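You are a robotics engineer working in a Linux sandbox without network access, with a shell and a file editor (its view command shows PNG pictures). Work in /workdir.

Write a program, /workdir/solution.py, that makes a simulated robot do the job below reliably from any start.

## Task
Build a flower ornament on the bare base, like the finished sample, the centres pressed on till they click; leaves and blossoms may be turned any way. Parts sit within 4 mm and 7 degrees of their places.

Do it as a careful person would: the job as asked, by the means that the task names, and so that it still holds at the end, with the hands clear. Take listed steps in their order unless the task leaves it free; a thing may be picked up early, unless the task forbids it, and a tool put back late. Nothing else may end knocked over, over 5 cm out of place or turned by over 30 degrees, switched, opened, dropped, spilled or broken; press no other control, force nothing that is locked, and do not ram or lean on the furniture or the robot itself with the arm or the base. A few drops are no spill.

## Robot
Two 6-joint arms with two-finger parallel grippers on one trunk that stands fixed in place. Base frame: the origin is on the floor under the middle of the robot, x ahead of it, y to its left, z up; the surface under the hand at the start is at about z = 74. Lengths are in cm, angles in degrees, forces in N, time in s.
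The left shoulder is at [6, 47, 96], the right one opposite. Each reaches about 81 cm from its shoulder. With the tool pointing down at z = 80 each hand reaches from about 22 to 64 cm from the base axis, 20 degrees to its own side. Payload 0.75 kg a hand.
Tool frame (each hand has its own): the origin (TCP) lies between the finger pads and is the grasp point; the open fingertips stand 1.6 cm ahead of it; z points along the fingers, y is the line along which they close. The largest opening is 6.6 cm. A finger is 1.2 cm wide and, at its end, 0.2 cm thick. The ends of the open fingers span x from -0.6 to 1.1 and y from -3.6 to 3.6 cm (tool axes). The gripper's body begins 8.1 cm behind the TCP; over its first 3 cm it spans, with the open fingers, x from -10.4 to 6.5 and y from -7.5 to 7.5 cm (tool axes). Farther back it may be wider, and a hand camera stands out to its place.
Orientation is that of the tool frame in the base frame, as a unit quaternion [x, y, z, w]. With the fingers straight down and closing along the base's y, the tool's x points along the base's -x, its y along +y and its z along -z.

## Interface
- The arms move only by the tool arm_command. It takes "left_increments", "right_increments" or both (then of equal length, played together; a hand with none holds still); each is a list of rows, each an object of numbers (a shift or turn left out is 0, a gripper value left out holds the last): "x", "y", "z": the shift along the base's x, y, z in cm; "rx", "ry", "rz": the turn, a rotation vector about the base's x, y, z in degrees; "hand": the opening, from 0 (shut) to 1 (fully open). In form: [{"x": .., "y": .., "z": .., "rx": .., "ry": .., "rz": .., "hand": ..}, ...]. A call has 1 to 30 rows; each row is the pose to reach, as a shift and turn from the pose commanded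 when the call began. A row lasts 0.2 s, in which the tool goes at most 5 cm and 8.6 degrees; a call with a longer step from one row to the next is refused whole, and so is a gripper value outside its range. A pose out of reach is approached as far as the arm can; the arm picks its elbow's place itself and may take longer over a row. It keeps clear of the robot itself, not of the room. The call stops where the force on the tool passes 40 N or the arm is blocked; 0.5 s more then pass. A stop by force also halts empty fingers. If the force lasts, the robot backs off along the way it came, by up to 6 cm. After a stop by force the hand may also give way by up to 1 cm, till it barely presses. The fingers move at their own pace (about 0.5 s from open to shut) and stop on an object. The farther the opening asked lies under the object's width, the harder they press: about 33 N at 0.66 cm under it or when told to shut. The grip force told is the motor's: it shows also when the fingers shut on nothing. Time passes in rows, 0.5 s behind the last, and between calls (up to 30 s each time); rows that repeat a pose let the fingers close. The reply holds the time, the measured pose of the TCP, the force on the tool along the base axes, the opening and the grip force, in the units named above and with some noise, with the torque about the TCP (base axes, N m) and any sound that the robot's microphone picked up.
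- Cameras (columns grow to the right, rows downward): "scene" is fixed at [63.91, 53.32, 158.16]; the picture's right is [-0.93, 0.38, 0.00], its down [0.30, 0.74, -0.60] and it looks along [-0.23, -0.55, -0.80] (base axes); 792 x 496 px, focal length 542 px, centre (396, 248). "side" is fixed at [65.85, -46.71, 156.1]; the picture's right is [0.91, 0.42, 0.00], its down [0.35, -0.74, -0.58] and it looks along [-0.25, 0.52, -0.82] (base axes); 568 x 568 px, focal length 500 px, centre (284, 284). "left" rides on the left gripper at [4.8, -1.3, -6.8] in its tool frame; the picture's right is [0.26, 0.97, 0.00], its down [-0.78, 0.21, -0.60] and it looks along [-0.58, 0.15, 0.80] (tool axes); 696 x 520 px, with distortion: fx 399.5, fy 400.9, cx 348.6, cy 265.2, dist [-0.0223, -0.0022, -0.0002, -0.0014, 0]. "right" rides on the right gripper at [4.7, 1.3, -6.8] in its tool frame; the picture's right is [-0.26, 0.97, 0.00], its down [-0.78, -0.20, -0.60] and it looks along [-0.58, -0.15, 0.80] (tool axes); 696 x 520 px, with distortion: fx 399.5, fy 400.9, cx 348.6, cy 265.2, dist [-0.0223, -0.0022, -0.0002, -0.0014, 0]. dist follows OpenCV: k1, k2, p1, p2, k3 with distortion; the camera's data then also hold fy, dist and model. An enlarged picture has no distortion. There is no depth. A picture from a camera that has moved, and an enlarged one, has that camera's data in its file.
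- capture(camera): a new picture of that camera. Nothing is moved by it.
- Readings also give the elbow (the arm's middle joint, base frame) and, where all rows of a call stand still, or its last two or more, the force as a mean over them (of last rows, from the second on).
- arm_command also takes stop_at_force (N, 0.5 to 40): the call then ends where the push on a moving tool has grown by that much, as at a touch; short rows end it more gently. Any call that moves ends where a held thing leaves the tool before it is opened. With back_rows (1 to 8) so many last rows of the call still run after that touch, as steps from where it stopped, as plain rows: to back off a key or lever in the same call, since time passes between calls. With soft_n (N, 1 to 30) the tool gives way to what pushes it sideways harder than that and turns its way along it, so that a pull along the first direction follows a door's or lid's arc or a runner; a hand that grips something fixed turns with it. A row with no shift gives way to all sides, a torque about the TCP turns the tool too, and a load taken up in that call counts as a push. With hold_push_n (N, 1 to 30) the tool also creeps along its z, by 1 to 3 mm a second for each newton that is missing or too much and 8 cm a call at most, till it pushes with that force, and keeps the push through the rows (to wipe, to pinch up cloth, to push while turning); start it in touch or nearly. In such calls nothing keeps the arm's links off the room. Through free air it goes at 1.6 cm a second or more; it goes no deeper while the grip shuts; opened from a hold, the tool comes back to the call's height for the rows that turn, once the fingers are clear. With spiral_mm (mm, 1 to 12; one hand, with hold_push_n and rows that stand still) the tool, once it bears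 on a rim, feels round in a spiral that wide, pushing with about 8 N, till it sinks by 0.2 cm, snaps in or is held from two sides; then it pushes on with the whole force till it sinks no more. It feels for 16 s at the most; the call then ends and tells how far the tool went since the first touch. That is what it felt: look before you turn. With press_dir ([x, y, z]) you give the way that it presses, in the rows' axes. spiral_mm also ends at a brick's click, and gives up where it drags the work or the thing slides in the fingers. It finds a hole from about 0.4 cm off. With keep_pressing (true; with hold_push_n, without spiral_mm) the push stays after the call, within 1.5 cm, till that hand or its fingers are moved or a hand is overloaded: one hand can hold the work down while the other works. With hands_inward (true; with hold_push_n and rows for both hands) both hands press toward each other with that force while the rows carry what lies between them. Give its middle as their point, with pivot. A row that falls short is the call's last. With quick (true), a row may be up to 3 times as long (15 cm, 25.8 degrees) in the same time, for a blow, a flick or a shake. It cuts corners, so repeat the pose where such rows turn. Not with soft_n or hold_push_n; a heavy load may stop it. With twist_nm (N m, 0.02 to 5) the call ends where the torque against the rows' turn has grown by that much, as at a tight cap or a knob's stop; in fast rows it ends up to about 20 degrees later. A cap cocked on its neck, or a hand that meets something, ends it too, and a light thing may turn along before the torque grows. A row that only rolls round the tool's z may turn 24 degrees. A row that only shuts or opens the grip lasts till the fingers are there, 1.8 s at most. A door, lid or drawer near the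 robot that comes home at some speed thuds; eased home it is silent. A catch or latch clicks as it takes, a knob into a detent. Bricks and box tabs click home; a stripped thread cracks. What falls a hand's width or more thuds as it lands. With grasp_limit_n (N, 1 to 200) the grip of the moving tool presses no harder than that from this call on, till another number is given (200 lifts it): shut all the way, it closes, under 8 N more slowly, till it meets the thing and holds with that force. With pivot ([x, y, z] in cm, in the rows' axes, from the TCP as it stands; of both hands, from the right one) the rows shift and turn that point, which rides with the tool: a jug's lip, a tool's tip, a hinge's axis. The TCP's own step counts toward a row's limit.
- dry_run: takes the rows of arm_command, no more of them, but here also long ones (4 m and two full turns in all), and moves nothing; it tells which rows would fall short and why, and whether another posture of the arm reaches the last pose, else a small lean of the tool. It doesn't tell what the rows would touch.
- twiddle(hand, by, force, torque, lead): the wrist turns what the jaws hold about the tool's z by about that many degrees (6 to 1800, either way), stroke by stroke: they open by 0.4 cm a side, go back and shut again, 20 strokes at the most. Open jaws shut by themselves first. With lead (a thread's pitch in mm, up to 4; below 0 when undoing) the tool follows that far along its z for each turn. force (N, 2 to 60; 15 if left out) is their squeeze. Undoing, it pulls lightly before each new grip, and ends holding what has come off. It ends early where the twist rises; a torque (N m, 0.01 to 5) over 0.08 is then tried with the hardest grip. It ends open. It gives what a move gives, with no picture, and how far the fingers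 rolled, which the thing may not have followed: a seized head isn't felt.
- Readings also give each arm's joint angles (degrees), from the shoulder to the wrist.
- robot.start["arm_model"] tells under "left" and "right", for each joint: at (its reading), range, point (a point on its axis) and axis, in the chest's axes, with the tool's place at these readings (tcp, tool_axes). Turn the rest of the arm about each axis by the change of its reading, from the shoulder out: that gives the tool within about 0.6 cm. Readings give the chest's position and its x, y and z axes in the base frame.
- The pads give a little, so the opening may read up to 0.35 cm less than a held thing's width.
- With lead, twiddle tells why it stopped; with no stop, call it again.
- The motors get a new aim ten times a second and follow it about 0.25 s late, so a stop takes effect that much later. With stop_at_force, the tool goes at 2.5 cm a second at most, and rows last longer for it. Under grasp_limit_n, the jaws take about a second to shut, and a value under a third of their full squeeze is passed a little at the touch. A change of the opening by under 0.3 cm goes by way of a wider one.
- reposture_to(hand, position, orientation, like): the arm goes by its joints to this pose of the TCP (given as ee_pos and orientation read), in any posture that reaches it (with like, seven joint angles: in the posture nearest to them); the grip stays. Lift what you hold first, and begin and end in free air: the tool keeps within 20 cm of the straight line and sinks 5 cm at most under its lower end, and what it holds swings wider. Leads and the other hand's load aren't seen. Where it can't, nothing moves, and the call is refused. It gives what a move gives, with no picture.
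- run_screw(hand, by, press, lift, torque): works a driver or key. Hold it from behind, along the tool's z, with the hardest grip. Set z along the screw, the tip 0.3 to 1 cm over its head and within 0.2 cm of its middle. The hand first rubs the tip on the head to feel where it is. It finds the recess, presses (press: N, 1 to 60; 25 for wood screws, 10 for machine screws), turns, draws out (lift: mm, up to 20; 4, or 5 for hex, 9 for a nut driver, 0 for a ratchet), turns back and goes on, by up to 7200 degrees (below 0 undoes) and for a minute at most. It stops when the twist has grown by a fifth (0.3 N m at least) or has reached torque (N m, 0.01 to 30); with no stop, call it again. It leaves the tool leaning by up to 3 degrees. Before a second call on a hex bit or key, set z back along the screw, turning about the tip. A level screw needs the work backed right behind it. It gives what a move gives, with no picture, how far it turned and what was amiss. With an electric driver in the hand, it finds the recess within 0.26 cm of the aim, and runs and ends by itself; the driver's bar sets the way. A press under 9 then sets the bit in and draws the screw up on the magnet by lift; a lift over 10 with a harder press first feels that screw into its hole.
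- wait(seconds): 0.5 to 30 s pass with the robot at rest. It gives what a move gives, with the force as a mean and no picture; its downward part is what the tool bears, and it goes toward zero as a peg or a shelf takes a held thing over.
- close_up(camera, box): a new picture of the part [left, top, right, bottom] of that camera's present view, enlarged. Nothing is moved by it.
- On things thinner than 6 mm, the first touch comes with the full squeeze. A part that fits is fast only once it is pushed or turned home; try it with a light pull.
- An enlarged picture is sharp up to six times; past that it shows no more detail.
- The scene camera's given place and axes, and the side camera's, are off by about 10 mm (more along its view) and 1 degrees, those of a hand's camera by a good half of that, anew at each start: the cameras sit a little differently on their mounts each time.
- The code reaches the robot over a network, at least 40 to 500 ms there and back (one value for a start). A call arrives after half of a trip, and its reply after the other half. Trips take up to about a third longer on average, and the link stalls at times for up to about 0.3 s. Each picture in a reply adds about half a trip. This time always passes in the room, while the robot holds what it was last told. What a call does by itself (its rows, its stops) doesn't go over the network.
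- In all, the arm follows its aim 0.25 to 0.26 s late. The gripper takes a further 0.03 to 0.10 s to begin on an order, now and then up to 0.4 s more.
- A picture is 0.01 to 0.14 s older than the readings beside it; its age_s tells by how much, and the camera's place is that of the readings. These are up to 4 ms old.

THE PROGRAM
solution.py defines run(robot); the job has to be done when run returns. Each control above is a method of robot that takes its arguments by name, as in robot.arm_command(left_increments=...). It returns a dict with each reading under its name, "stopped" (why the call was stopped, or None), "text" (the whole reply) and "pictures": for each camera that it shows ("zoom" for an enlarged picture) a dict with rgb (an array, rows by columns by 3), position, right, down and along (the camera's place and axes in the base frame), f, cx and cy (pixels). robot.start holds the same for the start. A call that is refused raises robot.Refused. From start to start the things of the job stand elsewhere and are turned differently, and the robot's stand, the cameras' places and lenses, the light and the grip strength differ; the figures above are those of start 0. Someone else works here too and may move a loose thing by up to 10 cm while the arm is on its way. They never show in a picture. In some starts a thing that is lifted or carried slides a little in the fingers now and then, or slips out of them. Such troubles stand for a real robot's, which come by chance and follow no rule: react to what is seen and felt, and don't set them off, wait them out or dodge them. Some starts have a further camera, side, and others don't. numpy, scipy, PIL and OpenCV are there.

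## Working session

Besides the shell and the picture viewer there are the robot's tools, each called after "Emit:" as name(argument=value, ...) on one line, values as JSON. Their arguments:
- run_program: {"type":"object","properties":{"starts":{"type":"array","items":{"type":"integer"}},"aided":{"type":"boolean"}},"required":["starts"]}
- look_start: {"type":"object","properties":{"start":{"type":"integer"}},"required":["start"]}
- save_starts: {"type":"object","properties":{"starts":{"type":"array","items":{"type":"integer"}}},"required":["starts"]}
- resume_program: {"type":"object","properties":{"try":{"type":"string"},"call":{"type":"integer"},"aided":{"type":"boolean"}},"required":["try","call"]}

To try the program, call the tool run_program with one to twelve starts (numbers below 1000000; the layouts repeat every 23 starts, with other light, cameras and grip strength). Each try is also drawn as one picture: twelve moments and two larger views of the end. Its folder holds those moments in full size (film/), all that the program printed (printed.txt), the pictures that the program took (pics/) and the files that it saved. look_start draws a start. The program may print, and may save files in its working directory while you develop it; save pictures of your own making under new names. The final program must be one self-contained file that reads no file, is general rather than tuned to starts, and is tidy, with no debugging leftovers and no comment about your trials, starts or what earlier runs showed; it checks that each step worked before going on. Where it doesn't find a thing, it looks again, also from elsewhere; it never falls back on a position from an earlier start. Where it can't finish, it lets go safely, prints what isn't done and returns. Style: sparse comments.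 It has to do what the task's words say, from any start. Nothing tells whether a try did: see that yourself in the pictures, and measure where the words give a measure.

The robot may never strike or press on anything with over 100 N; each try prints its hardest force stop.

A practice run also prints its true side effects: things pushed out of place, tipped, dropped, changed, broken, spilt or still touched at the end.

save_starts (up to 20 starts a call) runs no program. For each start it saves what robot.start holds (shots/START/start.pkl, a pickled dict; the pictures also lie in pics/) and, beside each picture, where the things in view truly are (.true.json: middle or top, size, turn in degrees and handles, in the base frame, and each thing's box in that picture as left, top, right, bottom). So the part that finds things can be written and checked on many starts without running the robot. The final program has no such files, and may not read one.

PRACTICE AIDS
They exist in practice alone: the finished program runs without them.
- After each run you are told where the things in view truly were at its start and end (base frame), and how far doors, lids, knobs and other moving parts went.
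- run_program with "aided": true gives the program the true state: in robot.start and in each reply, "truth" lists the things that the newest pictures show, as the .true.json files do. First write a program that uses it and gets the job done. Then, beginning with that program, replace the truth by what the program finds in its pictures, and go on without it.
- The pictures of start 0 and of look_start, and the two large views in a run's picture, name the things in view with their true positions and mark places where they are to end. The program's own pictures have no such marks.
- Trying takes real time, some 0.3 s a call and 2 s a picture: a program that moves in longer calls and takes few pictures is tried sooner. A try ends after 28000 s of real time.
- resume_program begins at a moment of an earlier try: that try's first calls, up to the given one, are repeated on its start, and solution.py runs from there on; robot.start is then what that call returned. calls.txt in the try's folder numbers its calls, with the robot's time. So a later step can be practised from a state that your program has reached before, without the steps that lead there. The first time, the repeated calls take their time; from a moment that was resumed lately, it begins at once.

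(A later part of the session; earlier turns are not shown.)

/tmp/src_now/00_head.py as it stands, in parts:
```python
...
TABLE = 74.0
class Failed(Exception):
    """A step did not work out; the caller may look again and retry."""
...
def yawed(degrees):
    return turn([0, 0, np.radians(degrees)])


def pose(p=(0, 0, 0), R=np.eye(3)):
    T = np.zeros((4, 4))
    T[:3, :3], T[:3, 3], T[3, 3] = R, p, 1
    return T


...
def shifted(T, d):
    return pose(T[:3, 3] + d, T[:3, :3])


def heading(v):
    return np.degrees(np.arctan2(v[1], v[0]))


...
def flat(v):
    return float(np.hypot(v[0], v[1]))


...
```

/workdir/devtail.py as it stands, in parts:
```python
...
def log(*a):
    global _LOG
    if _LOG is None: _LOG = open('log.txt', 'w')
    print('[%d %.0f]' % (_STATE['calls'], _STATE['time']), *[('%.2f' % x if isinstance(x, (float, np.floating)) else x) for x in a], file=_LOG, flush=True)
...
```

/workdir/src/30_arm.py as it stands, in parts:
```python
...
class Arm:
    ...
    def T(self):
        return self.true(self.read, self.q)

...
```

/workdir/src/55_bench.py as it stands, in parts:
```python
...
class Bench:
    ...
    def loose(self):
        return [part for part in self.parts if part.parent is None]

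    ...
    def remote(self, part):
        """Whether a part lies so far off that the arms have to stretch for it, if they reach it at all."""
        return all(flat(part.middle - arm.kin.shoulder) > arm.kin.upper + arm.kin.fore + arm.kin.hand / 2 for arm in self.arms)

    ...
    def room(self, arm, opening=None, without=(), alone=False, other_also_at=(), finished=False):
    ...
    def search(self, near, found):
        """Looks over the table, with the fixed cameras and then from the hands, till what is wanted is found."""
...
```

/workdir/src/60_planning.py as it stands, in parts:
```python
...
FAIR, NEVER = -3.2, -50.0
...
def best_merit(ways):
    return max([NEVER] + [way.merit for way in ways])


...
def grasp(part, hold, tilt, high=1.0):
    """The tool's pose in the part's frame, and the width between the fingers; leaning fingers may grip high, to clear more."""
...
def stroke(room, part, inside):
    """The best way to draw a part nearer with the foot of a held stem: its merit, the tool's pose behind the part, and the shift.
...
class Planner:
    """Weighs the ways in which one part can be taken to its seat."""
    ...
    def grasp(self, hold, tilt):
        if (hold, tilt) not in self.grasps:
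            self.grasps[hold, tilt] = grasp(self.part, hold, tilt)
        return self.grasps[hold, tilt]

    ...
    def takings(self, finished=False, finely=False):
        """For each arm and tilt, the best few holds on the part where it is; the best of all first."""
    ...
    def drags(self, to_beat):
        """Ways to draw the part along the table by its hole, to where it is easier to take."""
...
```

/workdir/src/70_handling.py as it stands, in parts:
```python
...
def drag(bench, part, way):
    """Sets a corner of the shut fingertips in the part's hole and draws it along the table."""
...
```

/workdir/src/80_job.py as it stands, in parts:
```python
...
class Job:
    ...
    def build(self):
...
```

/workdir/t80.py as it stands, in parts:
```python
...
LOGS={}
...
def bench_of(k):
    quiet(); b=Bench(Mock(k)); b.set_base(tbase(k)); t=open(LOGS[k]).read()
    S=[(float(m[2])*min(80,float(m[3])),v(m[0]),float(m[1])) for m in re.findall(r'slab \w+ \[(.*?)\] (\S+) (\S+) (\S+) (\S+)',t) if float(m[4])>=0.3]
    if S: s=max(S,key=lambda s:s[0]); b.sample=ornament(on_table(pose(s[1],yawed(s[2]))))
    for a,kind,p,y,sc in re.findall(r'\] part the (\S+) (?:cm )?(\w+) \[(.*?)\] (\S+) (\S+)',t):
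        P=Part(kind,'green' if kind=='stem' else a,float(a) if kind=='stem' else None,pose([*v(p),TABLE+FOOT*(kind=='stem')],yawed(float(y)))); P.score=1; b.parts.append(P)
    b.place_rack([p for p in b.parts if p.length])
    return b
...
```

```bash
cd /workdir && cat src/30_arm.py; ls runs/035_start124 | head -30; ls runs/035_start124 | wc -l
```

```text
# ---------------------------------------------------------------- arm kinematics

class Kinematics:
    """Joints in radians: waist, shoulder, elbow, forearm roll, wrist pitch, wrist roll."""

    def __init__(self, model, chest):
        real = [i for i, (low, high) in enumerate(model["range"]) if high > low]
        self.real = real
        self.limits = np.radians(model["range"])[real] + [0.06, -0.06]
        self.limits[1, 1] += 0.066  # the shoulder may go right to its end stop
        at, point = np.radians(model["at"])[real], np.array(model["point"])[real] + chest
        self.side = float(np.sign(model["axis"][0][2]))
        self.shoulder = point[1]
        upper, fore = point[2] - point[1], point[4] - point[2]
        self.upper, self.fore = np.linalg.norm(upper), np.linalg.norm(fore)
        self.hand = np.linalg.norm(np.array(model["tcp"]) + chest - point[4])
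        self.kink = np.arctan2(upper @ toward(np.degrees(self.side * at[0])), upper[2]) - at[1]

    def frames(self, q):
        """The tool's pose, and a point on each joint's axis with that axis."""
        R = turn([0, 0, self.side * q[0]])
        pitch = R[:, 1]
        elbow = self.shoulder + self.upper * (R @ [np.sin(q[1] + self.kink), 0, np.cos(q[1] + self.kink)])
        R = R @ turn([0, q[1] + q[2] - np.pi / 2, 0])
        wrist, along = elbow + self.fore * R[:, 0], R[:, 0]
        R = R @ turn([self.side * q[3], 0, 0])
        bend = R[:, 1]
        R = R @ turn([0, q[4], 0]) @ turn([self.side * q[5], 0, 0])
        tool = pose(wrist + self.hand * R[:, 0], np.column_stack([-R[:, 2], R[:, 1], R[:, 0]]))
        points = np.array([self.shoulder, self.shoulder, elbow, wrist, wrist, wrist])
        return tool, points, np.array([self.side * UP, pitch, pitch, self.side * along, bend, self.side * R[:, 0]])

    def forward(self, q):
        return self.frames(q)[0]

    def jacobian(self, q):
        tool, points, axes = self.frames(q)
        return np.vstack([np.cross(axes, tool[:3, 3] - points).T, axes.T])

    def solve(self, T, near=None):
        """Joints for a tool pose, elbow up, with the wrist nearest to a posture; None where out of reach."""
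        w = T[:3, 3] - self.hand * T[:3, 2] - self.shoulder
        far = np.linalg.norm(w)
        if not 8 < far < self.upper + self.fore - 0.3:
            return None
        lift = np.arccos((self.upper ** 2 + far ** 2 - self.fore ** 2) / (2 * self.upper * far))
        inner = np.arccos((self.upper ** 2 + self.fore ** 2 - far ** 2) / (2 * self.upper * self.fore))
        waist, shoulder = np.arctan2(w[1], w[0]), np.arctan2(flat(w), w[2]) - lift - self.kink
        elbow = np.pi - inner + self.kink
        M = (turn([0, 0, waist]) @ turn([0, shoulder + elbow - np.pi / 2, 0])).T @ np.column_stack([T[:3, 2], T[:3, 1], -T[:3, 0]])
        q = np.array([self.side * waist, shoulder, elbow, self.side * np.arctan2(M[1, 0], -M[2, 0]),
                      np.arccos(np.clip(M[0, 0], -1, 1)), self.side * np.arctan2(M[0, 1], M[0, 2])])
        flipped = np.r_[q[:3], wrap(q[3] + np.pi, 2 * np.pi), -q[4], wrap(q[5] + np.pi, 2 * np.pi)]
        return min(q, flipped, key=lambda j: abs(j[3] - (0 if near is None else near[3])))

    def load(self, q):
        """Roughly the torque of the arm's own weight on each joint, in N m."""
        tool, points, axes = self.frames(q)
        masses = ((0.8, (points[1] + points[2]) / 2, 1), (0.75, (points[2] + points[3]) / 2, 2),
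                  (0.9, 0.55 * points[3] + 0.45 * tool[:3, 3], 5))
        return sum(-0.098 * kg * (np.cross(at - points, UP) * axes).sum(1) * (np.arange(6) <= last) for kg, at, last in masses)


def camera_pose(picture):
    u, _, v = np.linalg.svd(np.column_stack([picture["right"], picture["down"], picture["along"]]))
    return pose(picture["position"], u @ v)


def moved_by(x):
    return pose(x[:3], turn(x[3:]))


class Arm:
    """One arm: its true pose from the readings, and commands that make up for sag and joint friction."""
    SAG = np.radians([0, 0.16, 0.11, 0.3, 0.4, 0])
    BAND = np.radians([0.2, 0.65, 0.45, 0.2, 0.2, 0.25])
    GIVE = np.radians([0.8, 0.24, 0.24, 1.0, 0.5, 1.0])
    # deviations of the calibration: six joint offsets, flex of four joints, the camera's mount
    UNSURE = np.r_[np.radians([1.5, 1.0, 1.0, 3.0, 3.0, 3.0, 0.05, 0.1, 0.3, 0.3]), 0.5, 0.5, 1.0, np.radians([0.7] * 3)]

    def __init__(self, robot, hand):
        self.robot, self.hand = robot, hand
        self.kin = Kinematics(robot.start["arm_model"][hand], np.array(robot.start["chest position"]))
        self.fix, self.tension = np.zeros(16), np.zeros(6)
        self.note(robot.start)
        self.nominal_mount = inverse(self.read) @ camera_pose(robot.start["pictures"][hand])
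        self.aim, self.trust, self.held, self.width, self.heard = None, 0.0, None, 0.0, ""
        self.anchor = self.frame = None

    def bodies(self):
        """Fingers and palm as they stand. Their frame hangs on an anchor, which takes up the arm's error hereabouts."""
        T = self.T
        if self.anchor is None or np.linalg.norm(difference(self.anchor.prior, T) * [1, 1, 1, 30, 30, 30]) > 14:
            self.anchor, self.frame = Body(T, doubt(0.25, 0.4)), None
        local = inverse(self.anchor.prior) @ T
        if self.frame is None or np.abs(self.frame.prior - local).max() > 0.02:
            self.frame = Body(local, doubt(0.02, 0.08), self.anchor)
        if self.held:
            self.held.parent = self.frame
        _, elbow, wrist = self.kin.frames(self.joints)[1][1:4]
        links = [Body(pose(a, swing(UP, b - a)), shape=LINK) for a, b in ((self.kin.shoulder, elbow), (elbow, wrist))]
        return [Body(np.eye(4), None, self.frame, shape) for shape in (gripper(round(self.opening, 2)), PALM)] + links

    @property
    def bias(self):
        """Takes the tool's pose by the readings to that by the latest pictures."""
        return self.frame.T @ inverse(self.anchor.prior @ self.frame.prior)

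    def note(self, reply):
        self.read = pose(reply[self.hand + "_ee_pos"], Rotation.from_quat(reply[self.hand + "_orientation"]).as_matrix())
        self.q = np.radians(reply[self.hand + "_joint angles"])[self.kin.real]
        self.opening = reply[self.hand + "_opening"]
        self.force = np.array(reply.get(self.hand + "_mean force", reply[self.hand + "_contact_force"]))  #D

    @staticmethod
    def offsets(load, fix):
        return fix[:6] + np.r_[0, fix[6:10], 0] * load

    def true(self, read, q):
        """The true pose of the tool, from the readings of its pose and of the joints."""
        return read @ inverse(self.kin.forward(q)) @ self.kin.forward(q + self.offsets(self.kin.load(q), self.fix))

    @property
    def T(self):
        return self.true(self.read, self.q)

    @property
    def mount(self):
        return self.nominal_mount @ moved_by(self.fix[10:])

    @property
    def joints(self):
        """The true joint angles; the tool's pose is read more finely than the joints themselves."""
        rough = self.q + self.offsets(self.kin.load(self.q), self.fix)
        fine = self.kin.solve(self.T, rough)
        return rough if fine is None or abs(rough[4]) < 0.12 else fine

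    @property
    def holding(self):
        return self.held is not None and self.opening > (0.7 if self.held.length else 1.4)

    @property
    def clicked(self):
        """Whether a snap has been heard, and no pop of it coming undone."""
        return self.heard.rfind("snap") > self.heard.rfind("pop")

    def command_for(self, joints, tension):
        load = self.kin.load(joints)
        return joints - self.offsets(load, self.fix) - self.SAG * load + tension

    def send(self, commands, opening=None, **options):
        """Plays joint commands as rows; the first command is the one that holds now."""
        poses = [self.kin.forward(commands[0])]
        for a, b in zip(commands, commands[1:]):
            for n in range(1, 80):
                more = [self.kin.forward(a + (b - a) * (i + 1) / n) for i in range(n)]
                steps = np.array([difference(A, B) for A, B in zip(poses[-1:] + more, more)])
                if (np.linalg.norm(steps[:, :3], axis=1).max() < 4.0 and np.linalg.norm(steps[:, 3:], axis=1).max() < 0.14
                        and np.abs(b - a).max() < 0.17 * n):
                    break
            poses += more
        self.aim = commands[-1]
        for first in range(0, len(poses) - 1, 30):
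            origin, rows = poses[first], []
            for T in poses[first + 1:first + 31]:
                values = np.r_[T[:3, 3] - origin[:3, 3], np.degrees(rotvec(T[:3, :3] @ origin[:3, :3].T))]
                rows.append(dict(zip(("x", "y", "z", "rx", "ry", "rz"), values.tolist())))
                if opening is not None:
                    rows[-1]["hand"] = float(np.clip(opening / 6.6, 0, 1))
            reply = self.robot.arm_command(**{self.hand + "_increments": rows}, **options)
            self.note(reply)
            self.heard += " ".join(line for line in reply["text"].splitlines() if line.startswith("heard"))
            if "heard" in reply["text"] or reply["stopped"]: log("  !", self.hand, reply["stopped"], reply["text"].splitlines()[-1], self.opening)  #D
            if reply["stopped"] or np.linalg.norm(difference(self.read, poses[first + len(rows)]) * [1, 1, 1, 25, 25, 25]) > 7:
                log("  ! short", difference(self.read, poses[first + len(rows)]), np.degrees(self.q))  #D
                self.aim, self.tension = None, np.zeros(6)
                if reply["stopped"]:
                    raise Failed(f"the {self.hand} arm was stopped: {reply['stopped']}")
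                raise FellShort(f"the {self.hand} arm fell short")

    def command_now(self):
        """The joint command that holds now: as it was sent, corrected by where the arm came to rest."""
        implied = self.command_for(self.joints, self.tension)
        return implied if self.aim is None else implied + self.trust * (self.aim - implied)

    def follow(self, path, opening=None, rest=0, gently=False):
        """Moves through true joint postures. gently: each joint first takes up its slack."""
        start = last = self.joints
        commands = [self.command_now()]
        for joints in path:
            step = joints - last
            before, self.tension = self.tension, np.where(np.abs(step) > 3e-4, np.sign(step) * self.BAND, self.tension)
            if gently and len(commands) == 1 and np.any(before * self.tension <= 0):
                commands += [self.command_for(last, self.tension)] * 2
            commands.append(self.command_for(joints, self.tension))
            last = joints
        self.trust = 0.4 if np.abs(last - start).max() < 0.06 else 0.0
        self.send(commands + commands[-1:] * rest, opening)

    def line(self, goal, step=1.0):
        """The joint postures along a straight line from the present pose."""
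        T, joints, path = self.T, self.joints, []
        way, spin = goal[:3, 3] - T[:3, 3], rotvec(goal[:3, :3] @ T[:3, :3].T)
        n = int(max(np.linalg.norm(way), 25 * np.linalg.norm(spin)) / step) + 1
        for i in range(1, n + 1):
            joints = self.kin.solve(pose(T[:3, 3] + way * i / n, turn(spin * i / n) @ T[:3, :3]), joints)
            if joints is None:
                raise Failed("out of reach")
            path.append(joints)
        return path

    def slide(self, goal, step=1.0, rest=1):
        self.follow(self.line(goal, step), rest=rest, gently=True)

    def descend(self, goal, drop, rise, trim=0.0):
        """Comes straight down by drop to a pose, each joint always from the same side; gives by how much each misses.
        rise: goes up there first; trim: added to the joints' aims."""
        high, low = (self.kin.solve(shifted(goal, up * UP), self.joints) for up in (drop, 0))
        if high is None or low is None:
            raise Failed("out of reach")
        now, self.trust = self.command_now(), 1.0
        self.tension = np.where(low - high > -1e-6, self.BAND, -self.BAND)
        down = [self.command_for(joints + trim, self.tension) for joints in np.linspace(high, low, int(drop / 0.35) + 2)]
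        self.send([now] + [self.command_for(high + trim, -1.2 * self.tension)] * 3 * rise + down + down[-1:])
        return low - self.joints

    def land(self, goal, point):
        """Comes down on a pose again and again, aiming off by what it has missed; tells whether a point of the tool got there."""
        trim = 0.0
        for up, drop, gain in [(1.6, 0.7, 0.85), (0, 1.6, 0.6)] + [(0, 0.8, 0.5)] * 4:
            trim = trim + gain * self.descend(shifted(goal, up * UP), drop, True, trim)
            miss = apply(goal, point) - apply(self.T, point)
            log("  land", miss + up * UP, np.degrees(trim), self.force)  #D
            if (flat(miss) < 0.17 and abs(miss[2]) < 0.11) or miss[2] < -0.9 - 1.5 * up:
                break
        return np.linalg.norm(miss) < 0.5

    def grip(self, opening, newtons=200):
        self.send([self.command_now()] * 2, opening, grasp_limit_n=newtons)

    def rest(self):
        self.send([self.command_now()] * 2)

    def press(self, forces):
        """Adds these downward forces one after the other till a click is heard, and takes them away again."""
        now, bend = self.command_now(), self.GIVE * (self.kin.jacobian(self.joints)[:3].T @ -UP) / 100
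        self.aim = now
        for newtons in forces:
            if not self.clicked:
                self.send([self.aim, (self.aim + now + bend * newtons) / 2] + [now + bend * newtons] * 2)
                log("  press", newtons, self.T[:3, 3], self.force)  #D
        self.send([self.aim, (self.aim + now) / 2, now - bend, now - bend])

    def stir(self, first):
        """Draws a small level circle round the last command, beginning in this direction, and ends a little deeper."""
        now, rates = self.aim, np.linalg.pinv(self.kin.jacobian(self.joints))[:, :3]
        ways = [0.5 * toward(first - 36 * k) for k in range(11)] + [0 * UP, -0.15 * UP, -0.15 * UP]
        self.send([now] + [now + rates @ way for way in ways])

    def settle(self, goal, point, side, height, tries=5):
        """Nudges the arm till a point of the tool is this near to its goal, sideways and in height."""
        for _ in range(tries):
            miss = apply(goal, point) - apply(self.T, point)
            turned = np.degrees(np.linalg.norm(difference(goal, self.T)[3:]))
            if flat(miss) < side and abs(miss[2]) < height and turned < 1.5:
                break
            self.follow(self.line(goal, 0.5), rest=1, gently=flat(miss) > 0.4 or abs(miss[2]) > 0.4)
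calls.txt
dbg
film
film.png
log.txt
pics
printed.txt
rec.pkl
solution.py
9
```

```bash
cd /workdir && ls runs/035_start124/dbg | sed -n 1,400p | grep -E "^(0?3[7-9]|0?4[0-3])" | tr '\n' ' '; echo; sed -n '1,3p' runs/035_start124/calls.txt; cat mont.py; cat a.txt b.txt
```

```text
0371_130_hold.jpg 0374_131_hold.jpg 0375_132_sight.jpg 0377_133_sight.jpg 0379_134_sight.jpg 0381_135_sight.jpg 0383_136_sight.jpg 0386_137_hold.jpg 0387_138_sight.jpg 0389_139_sight.jpg 0391_140_sight.jpg 0393_141_sight.jpg 0395_142_sight.jpg 0400_143_sight.jpg 0405_144_sight.jpg 0410_145_sight.jpg 0415_146_sight.jpg 0420_147_sight.jpg 0425_148_sight.jpg 0435_149_inspect.jpg 0435_150_inspect.jpg 0435_151_inspect.jpg 0435_152_inspect.jpg 
1 2.8 s arm_command
2 5.2 s arm_command
3 5.3 s close_up
import sys,cv2,numpy as np
def mont(files,out,cols=3,w=640,labels=None):
    ims=[]
    for i,f in enumerate(files):
        im=cv2.imread(f) if isinstance(f,str) else f
        if im is None: continue
        s=w/im.shape[1]; im=cv2.resize(im,None,fx=s,fy=s,interpolation=cv2.INTER_AREA if s<1 else cv2.INTER_CUBIC)
        lab=labels[i] if labels else (f[-34:] if isinstance(f,str) else str(i))
        cv2.putText(im,lab,(4,14),0,0.45,(0,0,0),3);cv2.putText(im,lab,(4,14),0,0.45,(0,255,255),1)
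        ims.append(im)
    h=max(i.shape[0] for i in ims)
    ims=[cv2.copyMakeBorder(i,0,h-i.shape[0],0,w-i.shape[1],0) for i in ims]
    while len(ims)%cols: ims.append(np.zeros_like(ims[0]))
    cv2.imwrite(out,np.vstack([np.hstack(ims[i:i+cols]) for i in range(0,len(ims),cols)]))
if __name__=='__main__':
    mont(sys.argv[4:],sys.argv[1],int(sys.argv[2]),int(sys.argv[3]))
1/5 L16 heart [62. -8.] -> [67.7 -5.2] yaw -52 far 74.6 at0 rake(15.6,1) seat-4.0/48 ok 65s
2/6 L17 centre [66. 12.] -> [59.2 11.6] yaw 15 far 63.9 at17 seat-4.3/48 ok 39s
3/9 L7 centre [57.  6.] -> [62.9  6.3] yaw 9 far 70.0 at17 relay-3.0/37 ok 99s
4/12 L13 centre [55.  6.] -> [61.8  0.5] yaw 10 far 72.6 at2 rake(15.6,1) LEFT the centre on the 15.6 cm stem 68s
1/1 L19 leaf [60. 12.] -> [62.2  7.1] yaw -72 far 69.0 rake-OTHER(15.6,2) at15 relay-3.1/37 seat-0.0/26 LEFT the centre on the 15.6 cm stem 84s
2/3 L12 leaf [31.  1.] -> [23.2 -1.6] yaw -85 far 48.6 at7 relay-3.8/26 ok 34s
3/14 L6 centre [56.  8.] -> [56.  -1.2] yaw 4 far 67.8 at3 relay-3.8/32 ok 17s
4/34 L15 blossom [59. -6.] -> [57.7  3.3] yaw 21 far 67.6 at4 drag-1.7 seat-0.4/26 ok 21s
5/35 L5 leaf [66. 10.] -> [65.8  5.9] yaw -114 far 72.5 at2 rake(15.6,1) drag-2.6 relay-3.6/32 seat-0.2/32 ok 93s
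6/46 L3 heart [ 45. -25.] -> [ 51.  -22.1] yaw -93 far 51.4 at0 drag-0.0 seat-1.6/48 ok 19s
```

```bash
cd /workdir && python3 mont.py o.png 3 640 runs/035_start124/dbg/{0389_139,0393_141,0395_142,0400_143,0410_145,0425_148}_sight.jpg
```

```text
(no output)
```

View /workdir/o.png

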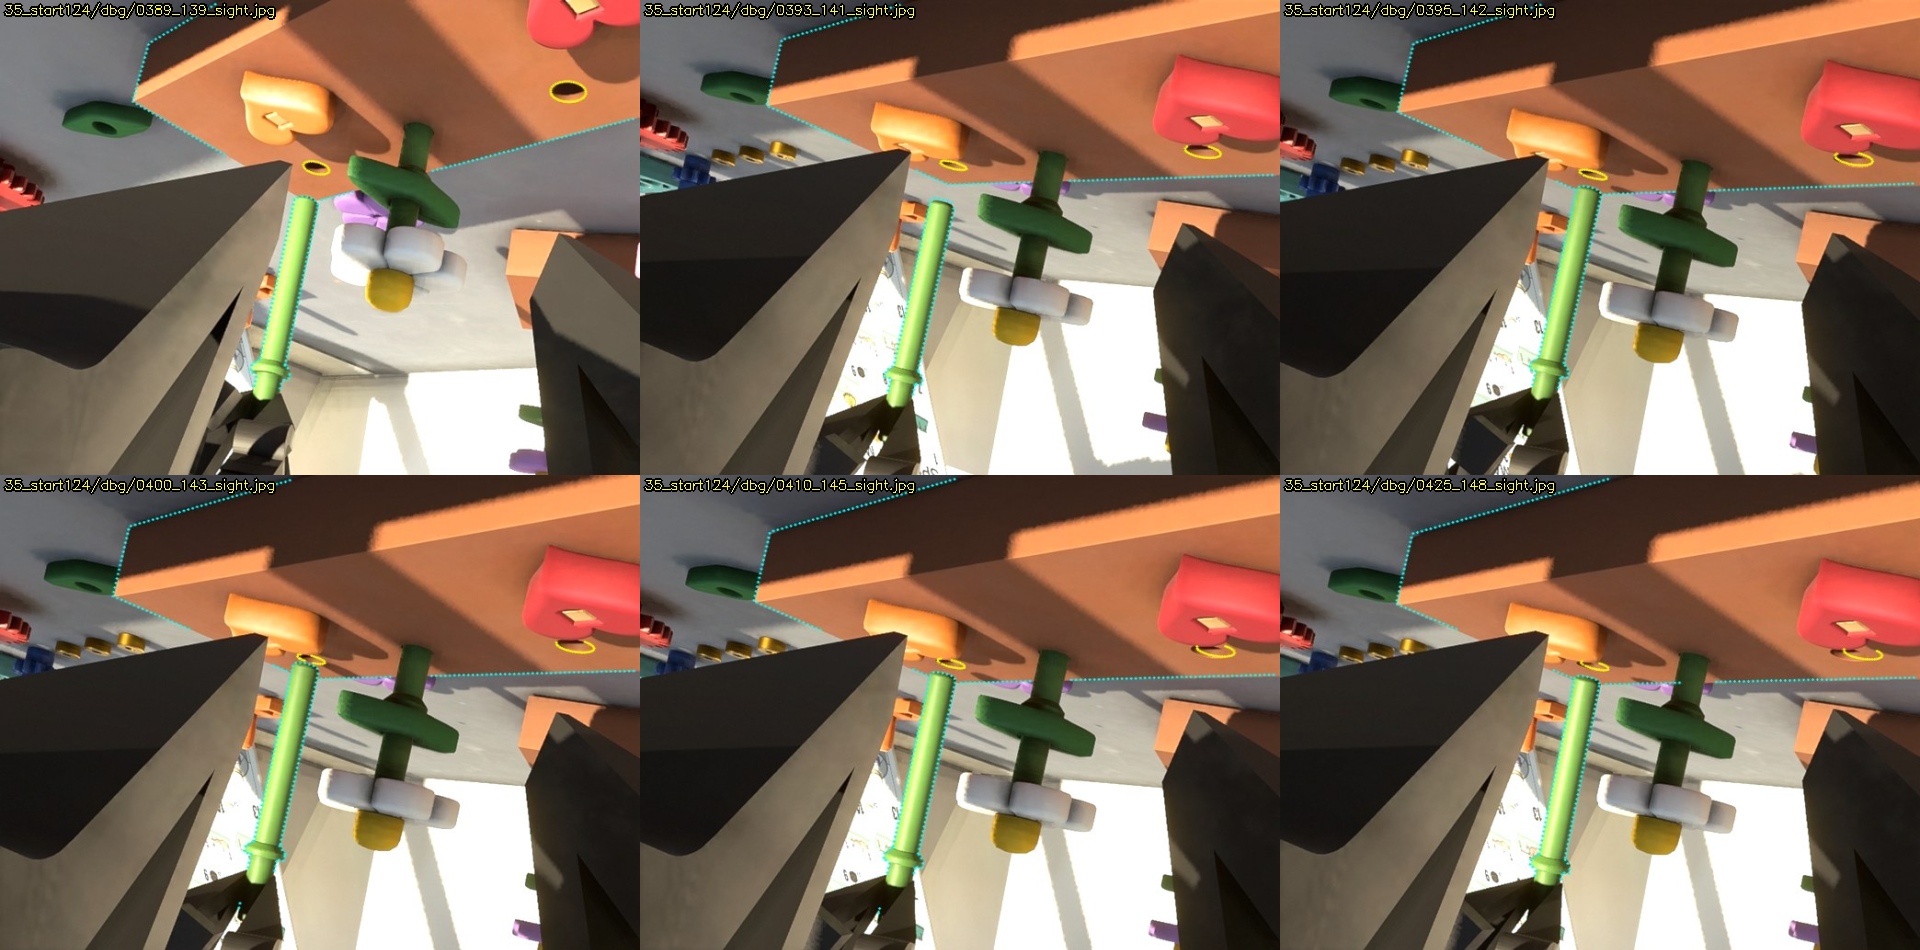

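```bash
cd /workdir && cat > t85.py <<'EOF'
# stem insertions: number of contact dips, eyes, final depth
import glob,re,sys,collections
lo,hi=int(sys.argv[1]),int(sys.argv[2]); kind=sys.argv[3] if len(sys.argv)>3 else 'stem'
rows=[]
for d in sorted(glob.glob('runs/0*')):
    if not lo<=int(d[5:8])<=hi: continue
    try: L=open(d+'/log.txt').read().split('\n')
    except: continue
    cur=None
    for l in L:
        if 'MOVE' in l:
            cur=None
            m=re.search(r'MOVE the (.*?) \[.*?\] (\S+) (\w+) \(.*\) (-?\d+) to (.*)',l)
            if m and m[1].endswith(kind) and (kind=='stem' or not m[5].startswith('[')): cur=dict(d=d[5:],n=m[1],arm=m[3],tilt=int(m[4]),dips=0,eyes=set(),last=None,fail=[],call=l.split()[0]); rows.append(cur)
        elif cur:
            if 'dip -0.50' in l: cur['dips']+=1
            m=re.search(r'dip (\S+) \[\s*(\S+)\s+(\S+)\s+(\S+?)\s*\]',l)
            if m: cur['last']=float(m[4])
            m=re.search(r'sight (\w+) \[.*?\] (\S+) .* True',l)
            if m and float(m[2])>1.5: cur['eyes'].add('own' if m[1]==cur['arm'] else 'other' if m[1] in('left','right') else m[1])
            if 'FAILED' in l: cur['fail'].append(l[-45:])
print(len(rows),sorted(collections.Counter(r['dips'] for r in rows).items()))
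by=collections.defaultdict(list)
for r in rows: by[tuple(sorted(r['eyes']))].append(r['dips'])
for k,v in by.items(): print(k,len(v),sorted(collections.Counter(v).items()))
by=collections.defaultdict(list)
for r in rows: by[r['tilt']].append(r['dips'])
for k,v in sorted(by.items()): print(k,len(v),sorted(collections.Counter(v).items()))
for r in rows:
    if r['dips']>2 or r['fail'] or (kind=='stem' and (r['last'] or 0)>-1.7): print(r)
EOF
python3 t85.py 26 35
```

```text
191 [(0, 3), (1, 155), (2, 23), (3, 6), (4, 2), (7, 1), (8, 1)]
('own', 'scene', 'side') 46 [(1, 43), (2, 2), (3, 1)]
('own', 'side') 6 [(1, 4), (2, 2)]
('other', 'side') 35 [(1, 29), (2, 3), (3, 1), (4, 1), (8, 1)]
('scene', 'side') 25 [(1, 20), (2, 5)]
('other', 'own', 'scene') 3 [(1, 3)]
('other', 'scene') 17 [(1, 10), (2, 5), (3, 2)]
('other',) 27 [(1, 19), (2, 5), (3, 1), (4, 1), (7, 1)]
('other', 'own', 'side') 5 [(1, 5)]
('own', 'scene') 9 [(1, 8), (2, 1)]
('other', 'own') 6 [(1, 6)]
('other', 'scene', 'side') 6 [(1, 5), (3, 1)]
('side',) 1 [(1, 1)]
() 3 [(0, 3)]
('other', 'own', 'scene', 'side') 2 [(1, 2)]
27 25 [(1, 23), (2, 2)]
38 79 [(1, 65), (2, 10), (3, 3), (4, 1)]
47 38 [(1, 33), (2, 4), (8, 1)]
55 26 [(1, 18), (2, 3), (3, 3), (4, 1), (7, 1)]
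63 6 [(1, 5), (2, 1)]
72 13 [(0, 2), (1, 8), (2, 3)]
76 1 [(1, 1)]
82 2 [(1, 2)]
84 1 [(0, 1)]
{'d': '028_start68', 'n': '13.6 cm stem', 'arm': 'right', 'tilt': 55, 'dips': 4, 'eyes': {'other', 'side'}, 'last': -2.22, 'fail': [], 'call': '[374'}
{'d': '029_start70', 'n': '15.6 cm stem', 'arm': 'left', 'tilt': 38, 'dips': 4, 'eyes': {'other'}, 'last': -2.22, 'fail': [], 'call': '[430'}
{'d': '029_start80', 'n': '15.6 cm stem', 'arm': 'left', 'tilt': 55, 'dips': 3, 'eyes': {'other'}, 'last': -2.21, 'fail': [], 'call': '[490'}
{'d': '029_start85', 'n': '13.6 cm stem', 'arm': 'left', 'tilt': 55, 'dips': 3, 'eyes': {'scene', 'other'}, 'last': -2.13, 'fail': [], 'call': '[348'}
{'d': '029_start88', 'n': '15.6 cm stem', 'arm': 'right', 'tilt': 47, 'dips': 8, 'eyes': {'other', 'side'}, 'last': -2.09, 'fail': [], 'call': '[477'}
{'d': '030_start71', 'n': '15.6 cm stem', 'arm': 'left', 'tilt': 38, 'dips': 3, 'eyes': {'other', 'side'}, 'last': -2.18, 'fail': [], 'call': '[453'}
{'d': '033_start113', 'n': '13.6 cm stem', 'arm': 'left', 'tilt': 55, 'dips': 3, 'eyes': {'scene', 'other', 'side'}, 'last': -2.19, 'fail': [], 'call': '[437'}
{'d': '034_start4', 'n': '15.6 cm stem', 'arm': 'right', 'tilt': 72, 'dips': 0, 'eyes': set(), 'last': None, 'fail': [' 15.6 cm stem is not where it was taken to be'], 'call': '[155'}
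{'d': '034_start4', 'n': '15.6 cm stem', 'arm': 'right', 'tilt': 72, 'dips': 0, 'eyes': set(), 'last': None, 'fail': [' 15.6 cm stem is not where it was taken to be'], 'call': '[175'}
{'d': '035_start115', 'n': '13.6 cm stem', 'arm': 'left', 'tilt': 55, 'dips': 1, 'eyes': {'other'}, 'last': -2.16, 'fail': ['.6 cm stem could not be seen against its seat', '.6 cm stem could not be seen against its seat'], 'call': '[375'}
{'d': '035_start122', 'n': '15.6 cm stem', 'arm': 'right', 'tilt': 82, 'dips': 1, 'eyes': {'scene', 'other'}, 'last': -2.09, 'fail': ['yellow centre is not where it was taken to be'], 'call': '[141'}
{'d': '035_start122', 'n': '15.6 cm stem', 'arm': 'right', 'tilt': 38, 'dips': 1, 'eyes': {'scene', 'side'}, 'last': -2.19, 'fail': ['yellow centre is not where it was taken to be'], 'call': '[287'}
{'d': '035_start124', 'n': '9.6 cm stem', 'arm': 'right', 'tilt': 38, 'dips': 3, 'eyes': {'scene', 'side', 'own'}, 'last': -2.24, 'fail': [], 'call': '[118'}
{'d': '035_start124', 'n': '13.6 cm stem', 'arm': 'right', 'tilt': 55, 'dips': 7, 'eyes': {'other'}, 'last': -0.42, 'fail': ['LED the 13.6 cm stem did not stay on its seat'], 'call': '[361'}
{'d': '035_start124', 'n': '13.6 cm stem', 'arm': 'right', 'tilt': 84, 'dips': 0, 'eyes': set(), 'last': None, 'fail': ['FAILED the 13.6 cm stem is not in the fingers'], 'call': '[482'}
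{'d': '035_start124', 'n': '15.6 cm stem', 'arm': 'right', 'tilt': 38, 'dips': 3, 'eyes': {'scene', 'other'}, 'last': -2.18, 'fail': [], 'call': '[512'}
```

```bash
cd /workdir && cat t80.py; cat a.txt b.txt; ps aux | grep t84 | grep -v grep | wc -l; nproc
```

```text
# planning of far parts on benches rebuilt from logs
from dev import *
import dev,re,time
LOGS={}
for f in sorted(glob.glob('runs/0[23]*/log.txt')):
    if f[5:8]>='025': LOGS[int(f.split('start')[1].split('/')[0])%23]=f
v=lambda s:np.array([float(x) for x in s.split()])
def bench_of(k):
    quiet(); b=Bench(Mock(k)); b.set_base(tbase(k)); t=open(LOGS[k]).read()
    S=[(float(m[2])*min(80,float(m[3])),v(m[0]),float(m[1])) for m in re.findall(r'slab \w+ \[(.*?)\] (\S+) (\S+) (\S+) (\S+)',t) if float(m[4])>=0.3]
    if S: s=max(S,key=lambda s:s[0]); b.sample=ornament(on_table(pose(s[1],yawed(s[2]))))
    for a,kind,p,y,sc in re.findall(r'\] part the (\S+) (?:cm )?(\w+) \[(.*?)\] (\S+) (\S+)',t):
        P=Part(kind,'green' if kind=='stem' else a,float(a) if kind=='stem' else None,pose([*v(p),TABLE+FOOT*(kind=='stem')],yawed(float(y)))); P.score=1; b.parts.append(P)
    b.place_rack([p for p in b.parts if p.length])
    return b
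class Caught(Exception): pass
if __name__=='__main__':
  rng=np.random.default_rng(int(sys.argv[1]))
  for k in range(int(sys.argv[2]),int(sys.argv[3])):
    for kind in ('centre','leaf'):
        b=bench_of(k); j=Job(b)
        far=lambda p:min(flat(p-a.kin.shoulder) for a in b.arms)
        part=max((p for p in b.parts if p.kind==kind),key=lambda p:far(p.middle)); T0=part.T
        room=b.room(b.arms[0],1,[part],alone=True)
        for n in range(400):
            part.local=pose(T0[:3,3]+rng.uniform(3,10)*toward(rng.uniform(0,360)),yawed(rng.uniform(0,360)))
            if 74.5<far(part.middle)<79 and room.leeway(balls_of([part]),[0*UP])>1.5: break
        else: continue
        t=time.time(); seat=next(s for s in j.seats if s.takes(part)); ways=Planner(b,part,seat).ways()
        print(k,kind,part.middle[:2].round(1),'far %.1f'%far(part.middle),'sample',b.sample[0].T[:2,3].round() if b.sample else None,end=' ')
        if ways: print(type(ways[0]).__name__,'%.1f'%ways[0].merit,'%.0fs'%(time.time()-t)); continue
        def move(stem,way,raking=None):
            inside=grasp(stem,way.hold,way.tilt)[0]; val,tool,shift=stroke(b.room(way.arm,1.4,[part,stem],alone=True),part,inside)
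            print('RAKE',stem.length,way.arm.hand,'tilt',way.tilt,'m %.1f stroke %.1f'%(way.merit,val),'lean %.0f'%angle_between((tool@inverse(inside))[:3,2],UP),'veer %.0f'%wrap(heading(-shift)-radial(way.arm,part.middle)),end=' ')
            arm=way.arm; arm.held=stem; stem.local=inverse(inside); arm.bodies()
            try:
                q=viewpoint(b,arm,part); c=arm.kin.forward(q)@arm.mount; d=part.middle-c[:3,3]; print('view %.0f cm rise %.0f side %.0f'%(np.linalg.norm(d),angle_between(d,UP)-90,wrap(heading(d)-radial(arm,part.middle))),end=' ')
                r=b.room(arm,1.2,alone=True).route(q,arm.kin.solve(shifted(tool,3.5*UP))); print('route',None if r is None else len(r),end=' ')
            except Failed as e: print(e,end=' ')
        j.move=move
        if not j.fetch(part):
            print('from base:',end=' ')
            for s in j.seats:
                if s.length:
                    st=next(p for p in b.parts if p.length==s.length); st.parent,st.local=b.base,s.local
            if not j.fetch(part): print('NONE',end=' ')
        print('%.0fs'%(time.time()-t),flush=True)
1/5 L16 heart [62. -8.] -> [67.7 -5.2] yaw -52 far 74.6 at0 rake(15.6,1) seat-4.0/48 ok 65s
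2/6 L17 centre [66. 12.] -> [59.2 11.6] yaw 15 far 63.9 at17 seat-4.3/48 ok 39s
3/9 L7 centre [57.  6.] -> [62.9  6.3] yaw 9 far 70.0 at17 relay-3.0/37 ok 99s
4/12 L13 centre [55.  6.] -> [61.8  0.5] yaw 10 far 72.6 at2 rake(15.6,1) LEFT the centre on the 15.6 cm stem 68s
5/24 L20 leaf [67. -7.] -> [58.9 -1.5] yaw -85 far 69.8 at2 drag-4.3 drag-0.9 seat-0.8/32 ok 55s
6/31 L12 centre [55. 13.] -> [52.6  8.5] yaw 4 far 60.4 at17 relay-4.9/10 ok 37s
7/40 L20 leaf [67. -7.] -> [62.  -2.4] yaw -65 far 71.6 at2 drag-3.1 relay-3.9/37 ok 20s
1/1 L19 leaf [60. 12.] -> [62.2  7.1] yaw -72 far 69.0 rake-OTHER(15.6,2) at15 relay-3.1/37 seat-0.0/26 LEFT the centre on the 15.6 cm stem 84s
2/3 L12 leaf [31.  1.] -> [23.2 -1.6] yaw -85 far 48.6 at7 relay-3.8/26 ok 34s
3/14 L6 centre [56.  8.] -> [56.  -1.2] yaw 4 far 67.8 at3 relay-3.8/32 ok 17s
4/34 L15 blossom [59. -6.] -> [57.7  3.3] yaw 21 far 67.6 at4 drag-1.7 seat-0.4/26 ok 21s
5/35 L5 leaf [66. 10.] -> [65.8  5.9] yaw -114 far 72.5 at2 rake(15.6,1) drag-2.6 relay-3.6/32 seat-0.2/32 ok 93s
6/46 L3 heart [ 45. -25.] -> [ 51.  -22.1] yaw -93 far 51.4 at0 drag-0.0 seat-1.6/48 ok 19s
7/49 L0 centre [60. -7.] -> [ 59.6 -13.6] yaw 6 far 63.1 at2 relay-2.9/19 ok 20s
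8/55 L16 blossom [ 68. -17.] -> [ 72.5 -11. ] yaw -6 far 75.7 at12 rake(15.6,1) seat-1.5/42 ok 64s
0
2
```

```bash
cd /workdir && cat > t86.py <<'EOF'
# paper run of given layouts, optionally with one part put elsewhere: k[:x,y>x,y,yaw]
from t80 import *
import io
def paper(k,frm=None,to=None,noise=0,seed=0):
    rng=np.random.default_rng(seed); b=bench_of(k); j=Job(b); story=[]
    far=lambda p:min(flat(p-a.kin.shoulder) for a in b.arms)
    for p in b.parts:
        if not p.length: p.local=shifted(p.local,np.r_[rng.normal(0,noise+1e-9,2),0])
    victim=min(b.parts,key=lambda p:flat(p.T[:2,3]-frm)) if frm is not None else None; state=dict(moved=False)
    name=lambda p:'%s@%.0f,%.0f'%(p.length or p.kind[0],*p.T[:2,3])
    def move(part,way,raking=None):
        n=sum(s.part is not None for s in j.seats)
        if part is victim and not state['moved']:
            state['moved']=True; victim.local=pose([*to[:2],TABLE],yawed(to[2])); victim.handy=False; story.append('MOVED'); raise Failed('moved')
        if isinstance(way,Drag):
            story.append('%d:drag(%s)%.1f'%(n,name(part),way.merit)); part.local=shifted(part.local,0.92*way.shift); return
        if part.seat: part.seat.part,part.seat.firm,part.seat=None,False,None
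        if raking:
            inside=grasp(part,way.hold,way.tilt)[0]; b.parts.remove(part); s='%d:RAKE(%s far %.1f'%(n,name(raking),far(raking.middle))
            for i in range(7):
                pl=Planner(b,raking,None); val,tool,shift=stroke(pl.room(way.arm,0.0),raking,inside)
                if i==6 or val<NEVER or not pl.wants_raking(): break
                raking.local=shifted(raking.local,0.7*shift); s+=' %.1f>%.0f,%.0f'%(val,*raking.T[:2,3])
            b.parts.append(part); story.append(s+')')
        t=way.to
        if t not in j.seats or way.merit<-3: story.append('%d:%s(%s)%.1f/%d'%(n,'seat' if t in j.seats else 'relay',name(part),way.merit,way.tilt))
        part.parent,part.local,part.handy=t.host,t.local,True
        if t in j.seats: part.seat,t.part,t.firm=t,part,True
    j.move=move; b.search=lambda *a:None; t=time.time()
    with contextlib.redirect_stdout(io.StringIO()): j.build()
    left=[str(s) for s in j.seats if not s.firm]
    print('L%d'%k,len(b.parts),*story,*(['LEFT']+left+[name(p) for p in b.loose()] if left else ['ok']),'%.0fs'%(time.time()-t),flush=True)
    return b
if not hasattr(Planner,'wants_raking'):
    Planner.wants_raking=lambda pl: not(not pl.bench.remote(pl.part) or best_merit(pl.takings())>FAIR or pl.drags(FAIR))
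if __name__=='__main__':
    for a in sys.argv[1:]:
        if ':' in a:
            k,r=a.split(':'); f,t=r.split('>'); paper(int(k),np.array(eval(f)),np.array(eval(t)))
        else: paper(int(a))
EOF
(python3 t86.py 19 > a.txt 2>&1 &) ; python3 t86.py '13:55,6>61.8,0.5,10'; sleep 5; cat a.txt; python3 - <<'EOF'
from t80 import *
for k in (19,13):
    b=bench_of(k); print(k,LOGS[k],'base',b.base.T[:2,3],heading(b.base.T[:3,0]),'rack',b.rack.T[:2,3],'sample',b.sample[0].T[:2,3] if b.sample else None)
    print([(p.length or p.kind[0],*p.T[:2,3].round(1).tolist()) for p in b.parts])
EOF
```

```text
L13 18 MOVED 2:RAKE(c@62,0 far 72.6 -1.6>59,-2) 3:relay(b@63,-16)-2.4/26 6:relay(c@59,14)-2.2/26 15:relay(l@62,9)-2.7/32 LEFT the centre on the 15.6 cm stem c@59,-2 53s
L19 18 2:relay(c@62,-6)-3.1/37 2:RAKE(c@62,2 far 72.2 -1.5>60,-1 -2.2>59,-3) 14:relay(c@57,18)-2.2/26 15:relay(l@60,12)-2.4/26 LEFT the centre on the 15.6 cm stem c@59,-3 53s
19 runs/033_start111/log.txt base [ 50.7 -13. ] -92.0 rack [43.39 11.14] sample [80.17 -9.65]
[(15.6, 46.1, 11.0), (11.6, 35.4, 11.7), (9.6, 40.7, 11.3), (13.6, 51.4, 10.6), ('h', 38.9, -19.3), ('l', 30.1, -24.1), ('l', 37.5, -12.4), ('l', 60.0, 12.4), ('c', 57.4, 18.5), ('h', 44.4, -36.0), ('c', 62.4, -6.2), ('c', 62.1, 1.5), ('b', 25.6, -6.1), ('l', 32.8, -4.7), ('b', 64.9, -22.3), ('b', 59.8, -33.9), ('b', 28.0, 3.4), ('c', 26.1, 11.4)]
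13 runs/028_start59/log.txt base [ 51.2 -11. ] -89.0 rack [41.07  8.7 ] sample [ 77.22 -13.12]
[(13.6, 49.2, 8.8), (11.6, 33.0, 8.6), (15.6, 43.8, 8.8), (9.6, 38.4, 8.6), ('b', 31.0, -16.9), ('h', 41.1, -20.9), ('l', 35.9, -32.2), ('l', 39.8, -11.8), ('l', 62.4, 8.6), ('c', 59.0, 14.3), ('l', 35.2, 0.5), ('c', 39.1, 15.8), ('c', 55.0, 6.4), ('b', 63.1, -16.1), ('b', 30.5, -7.6), ('h', 43.5, -33.1), ('b', 62.7, -28.3), ('c', 33.5, 15.0)]
```

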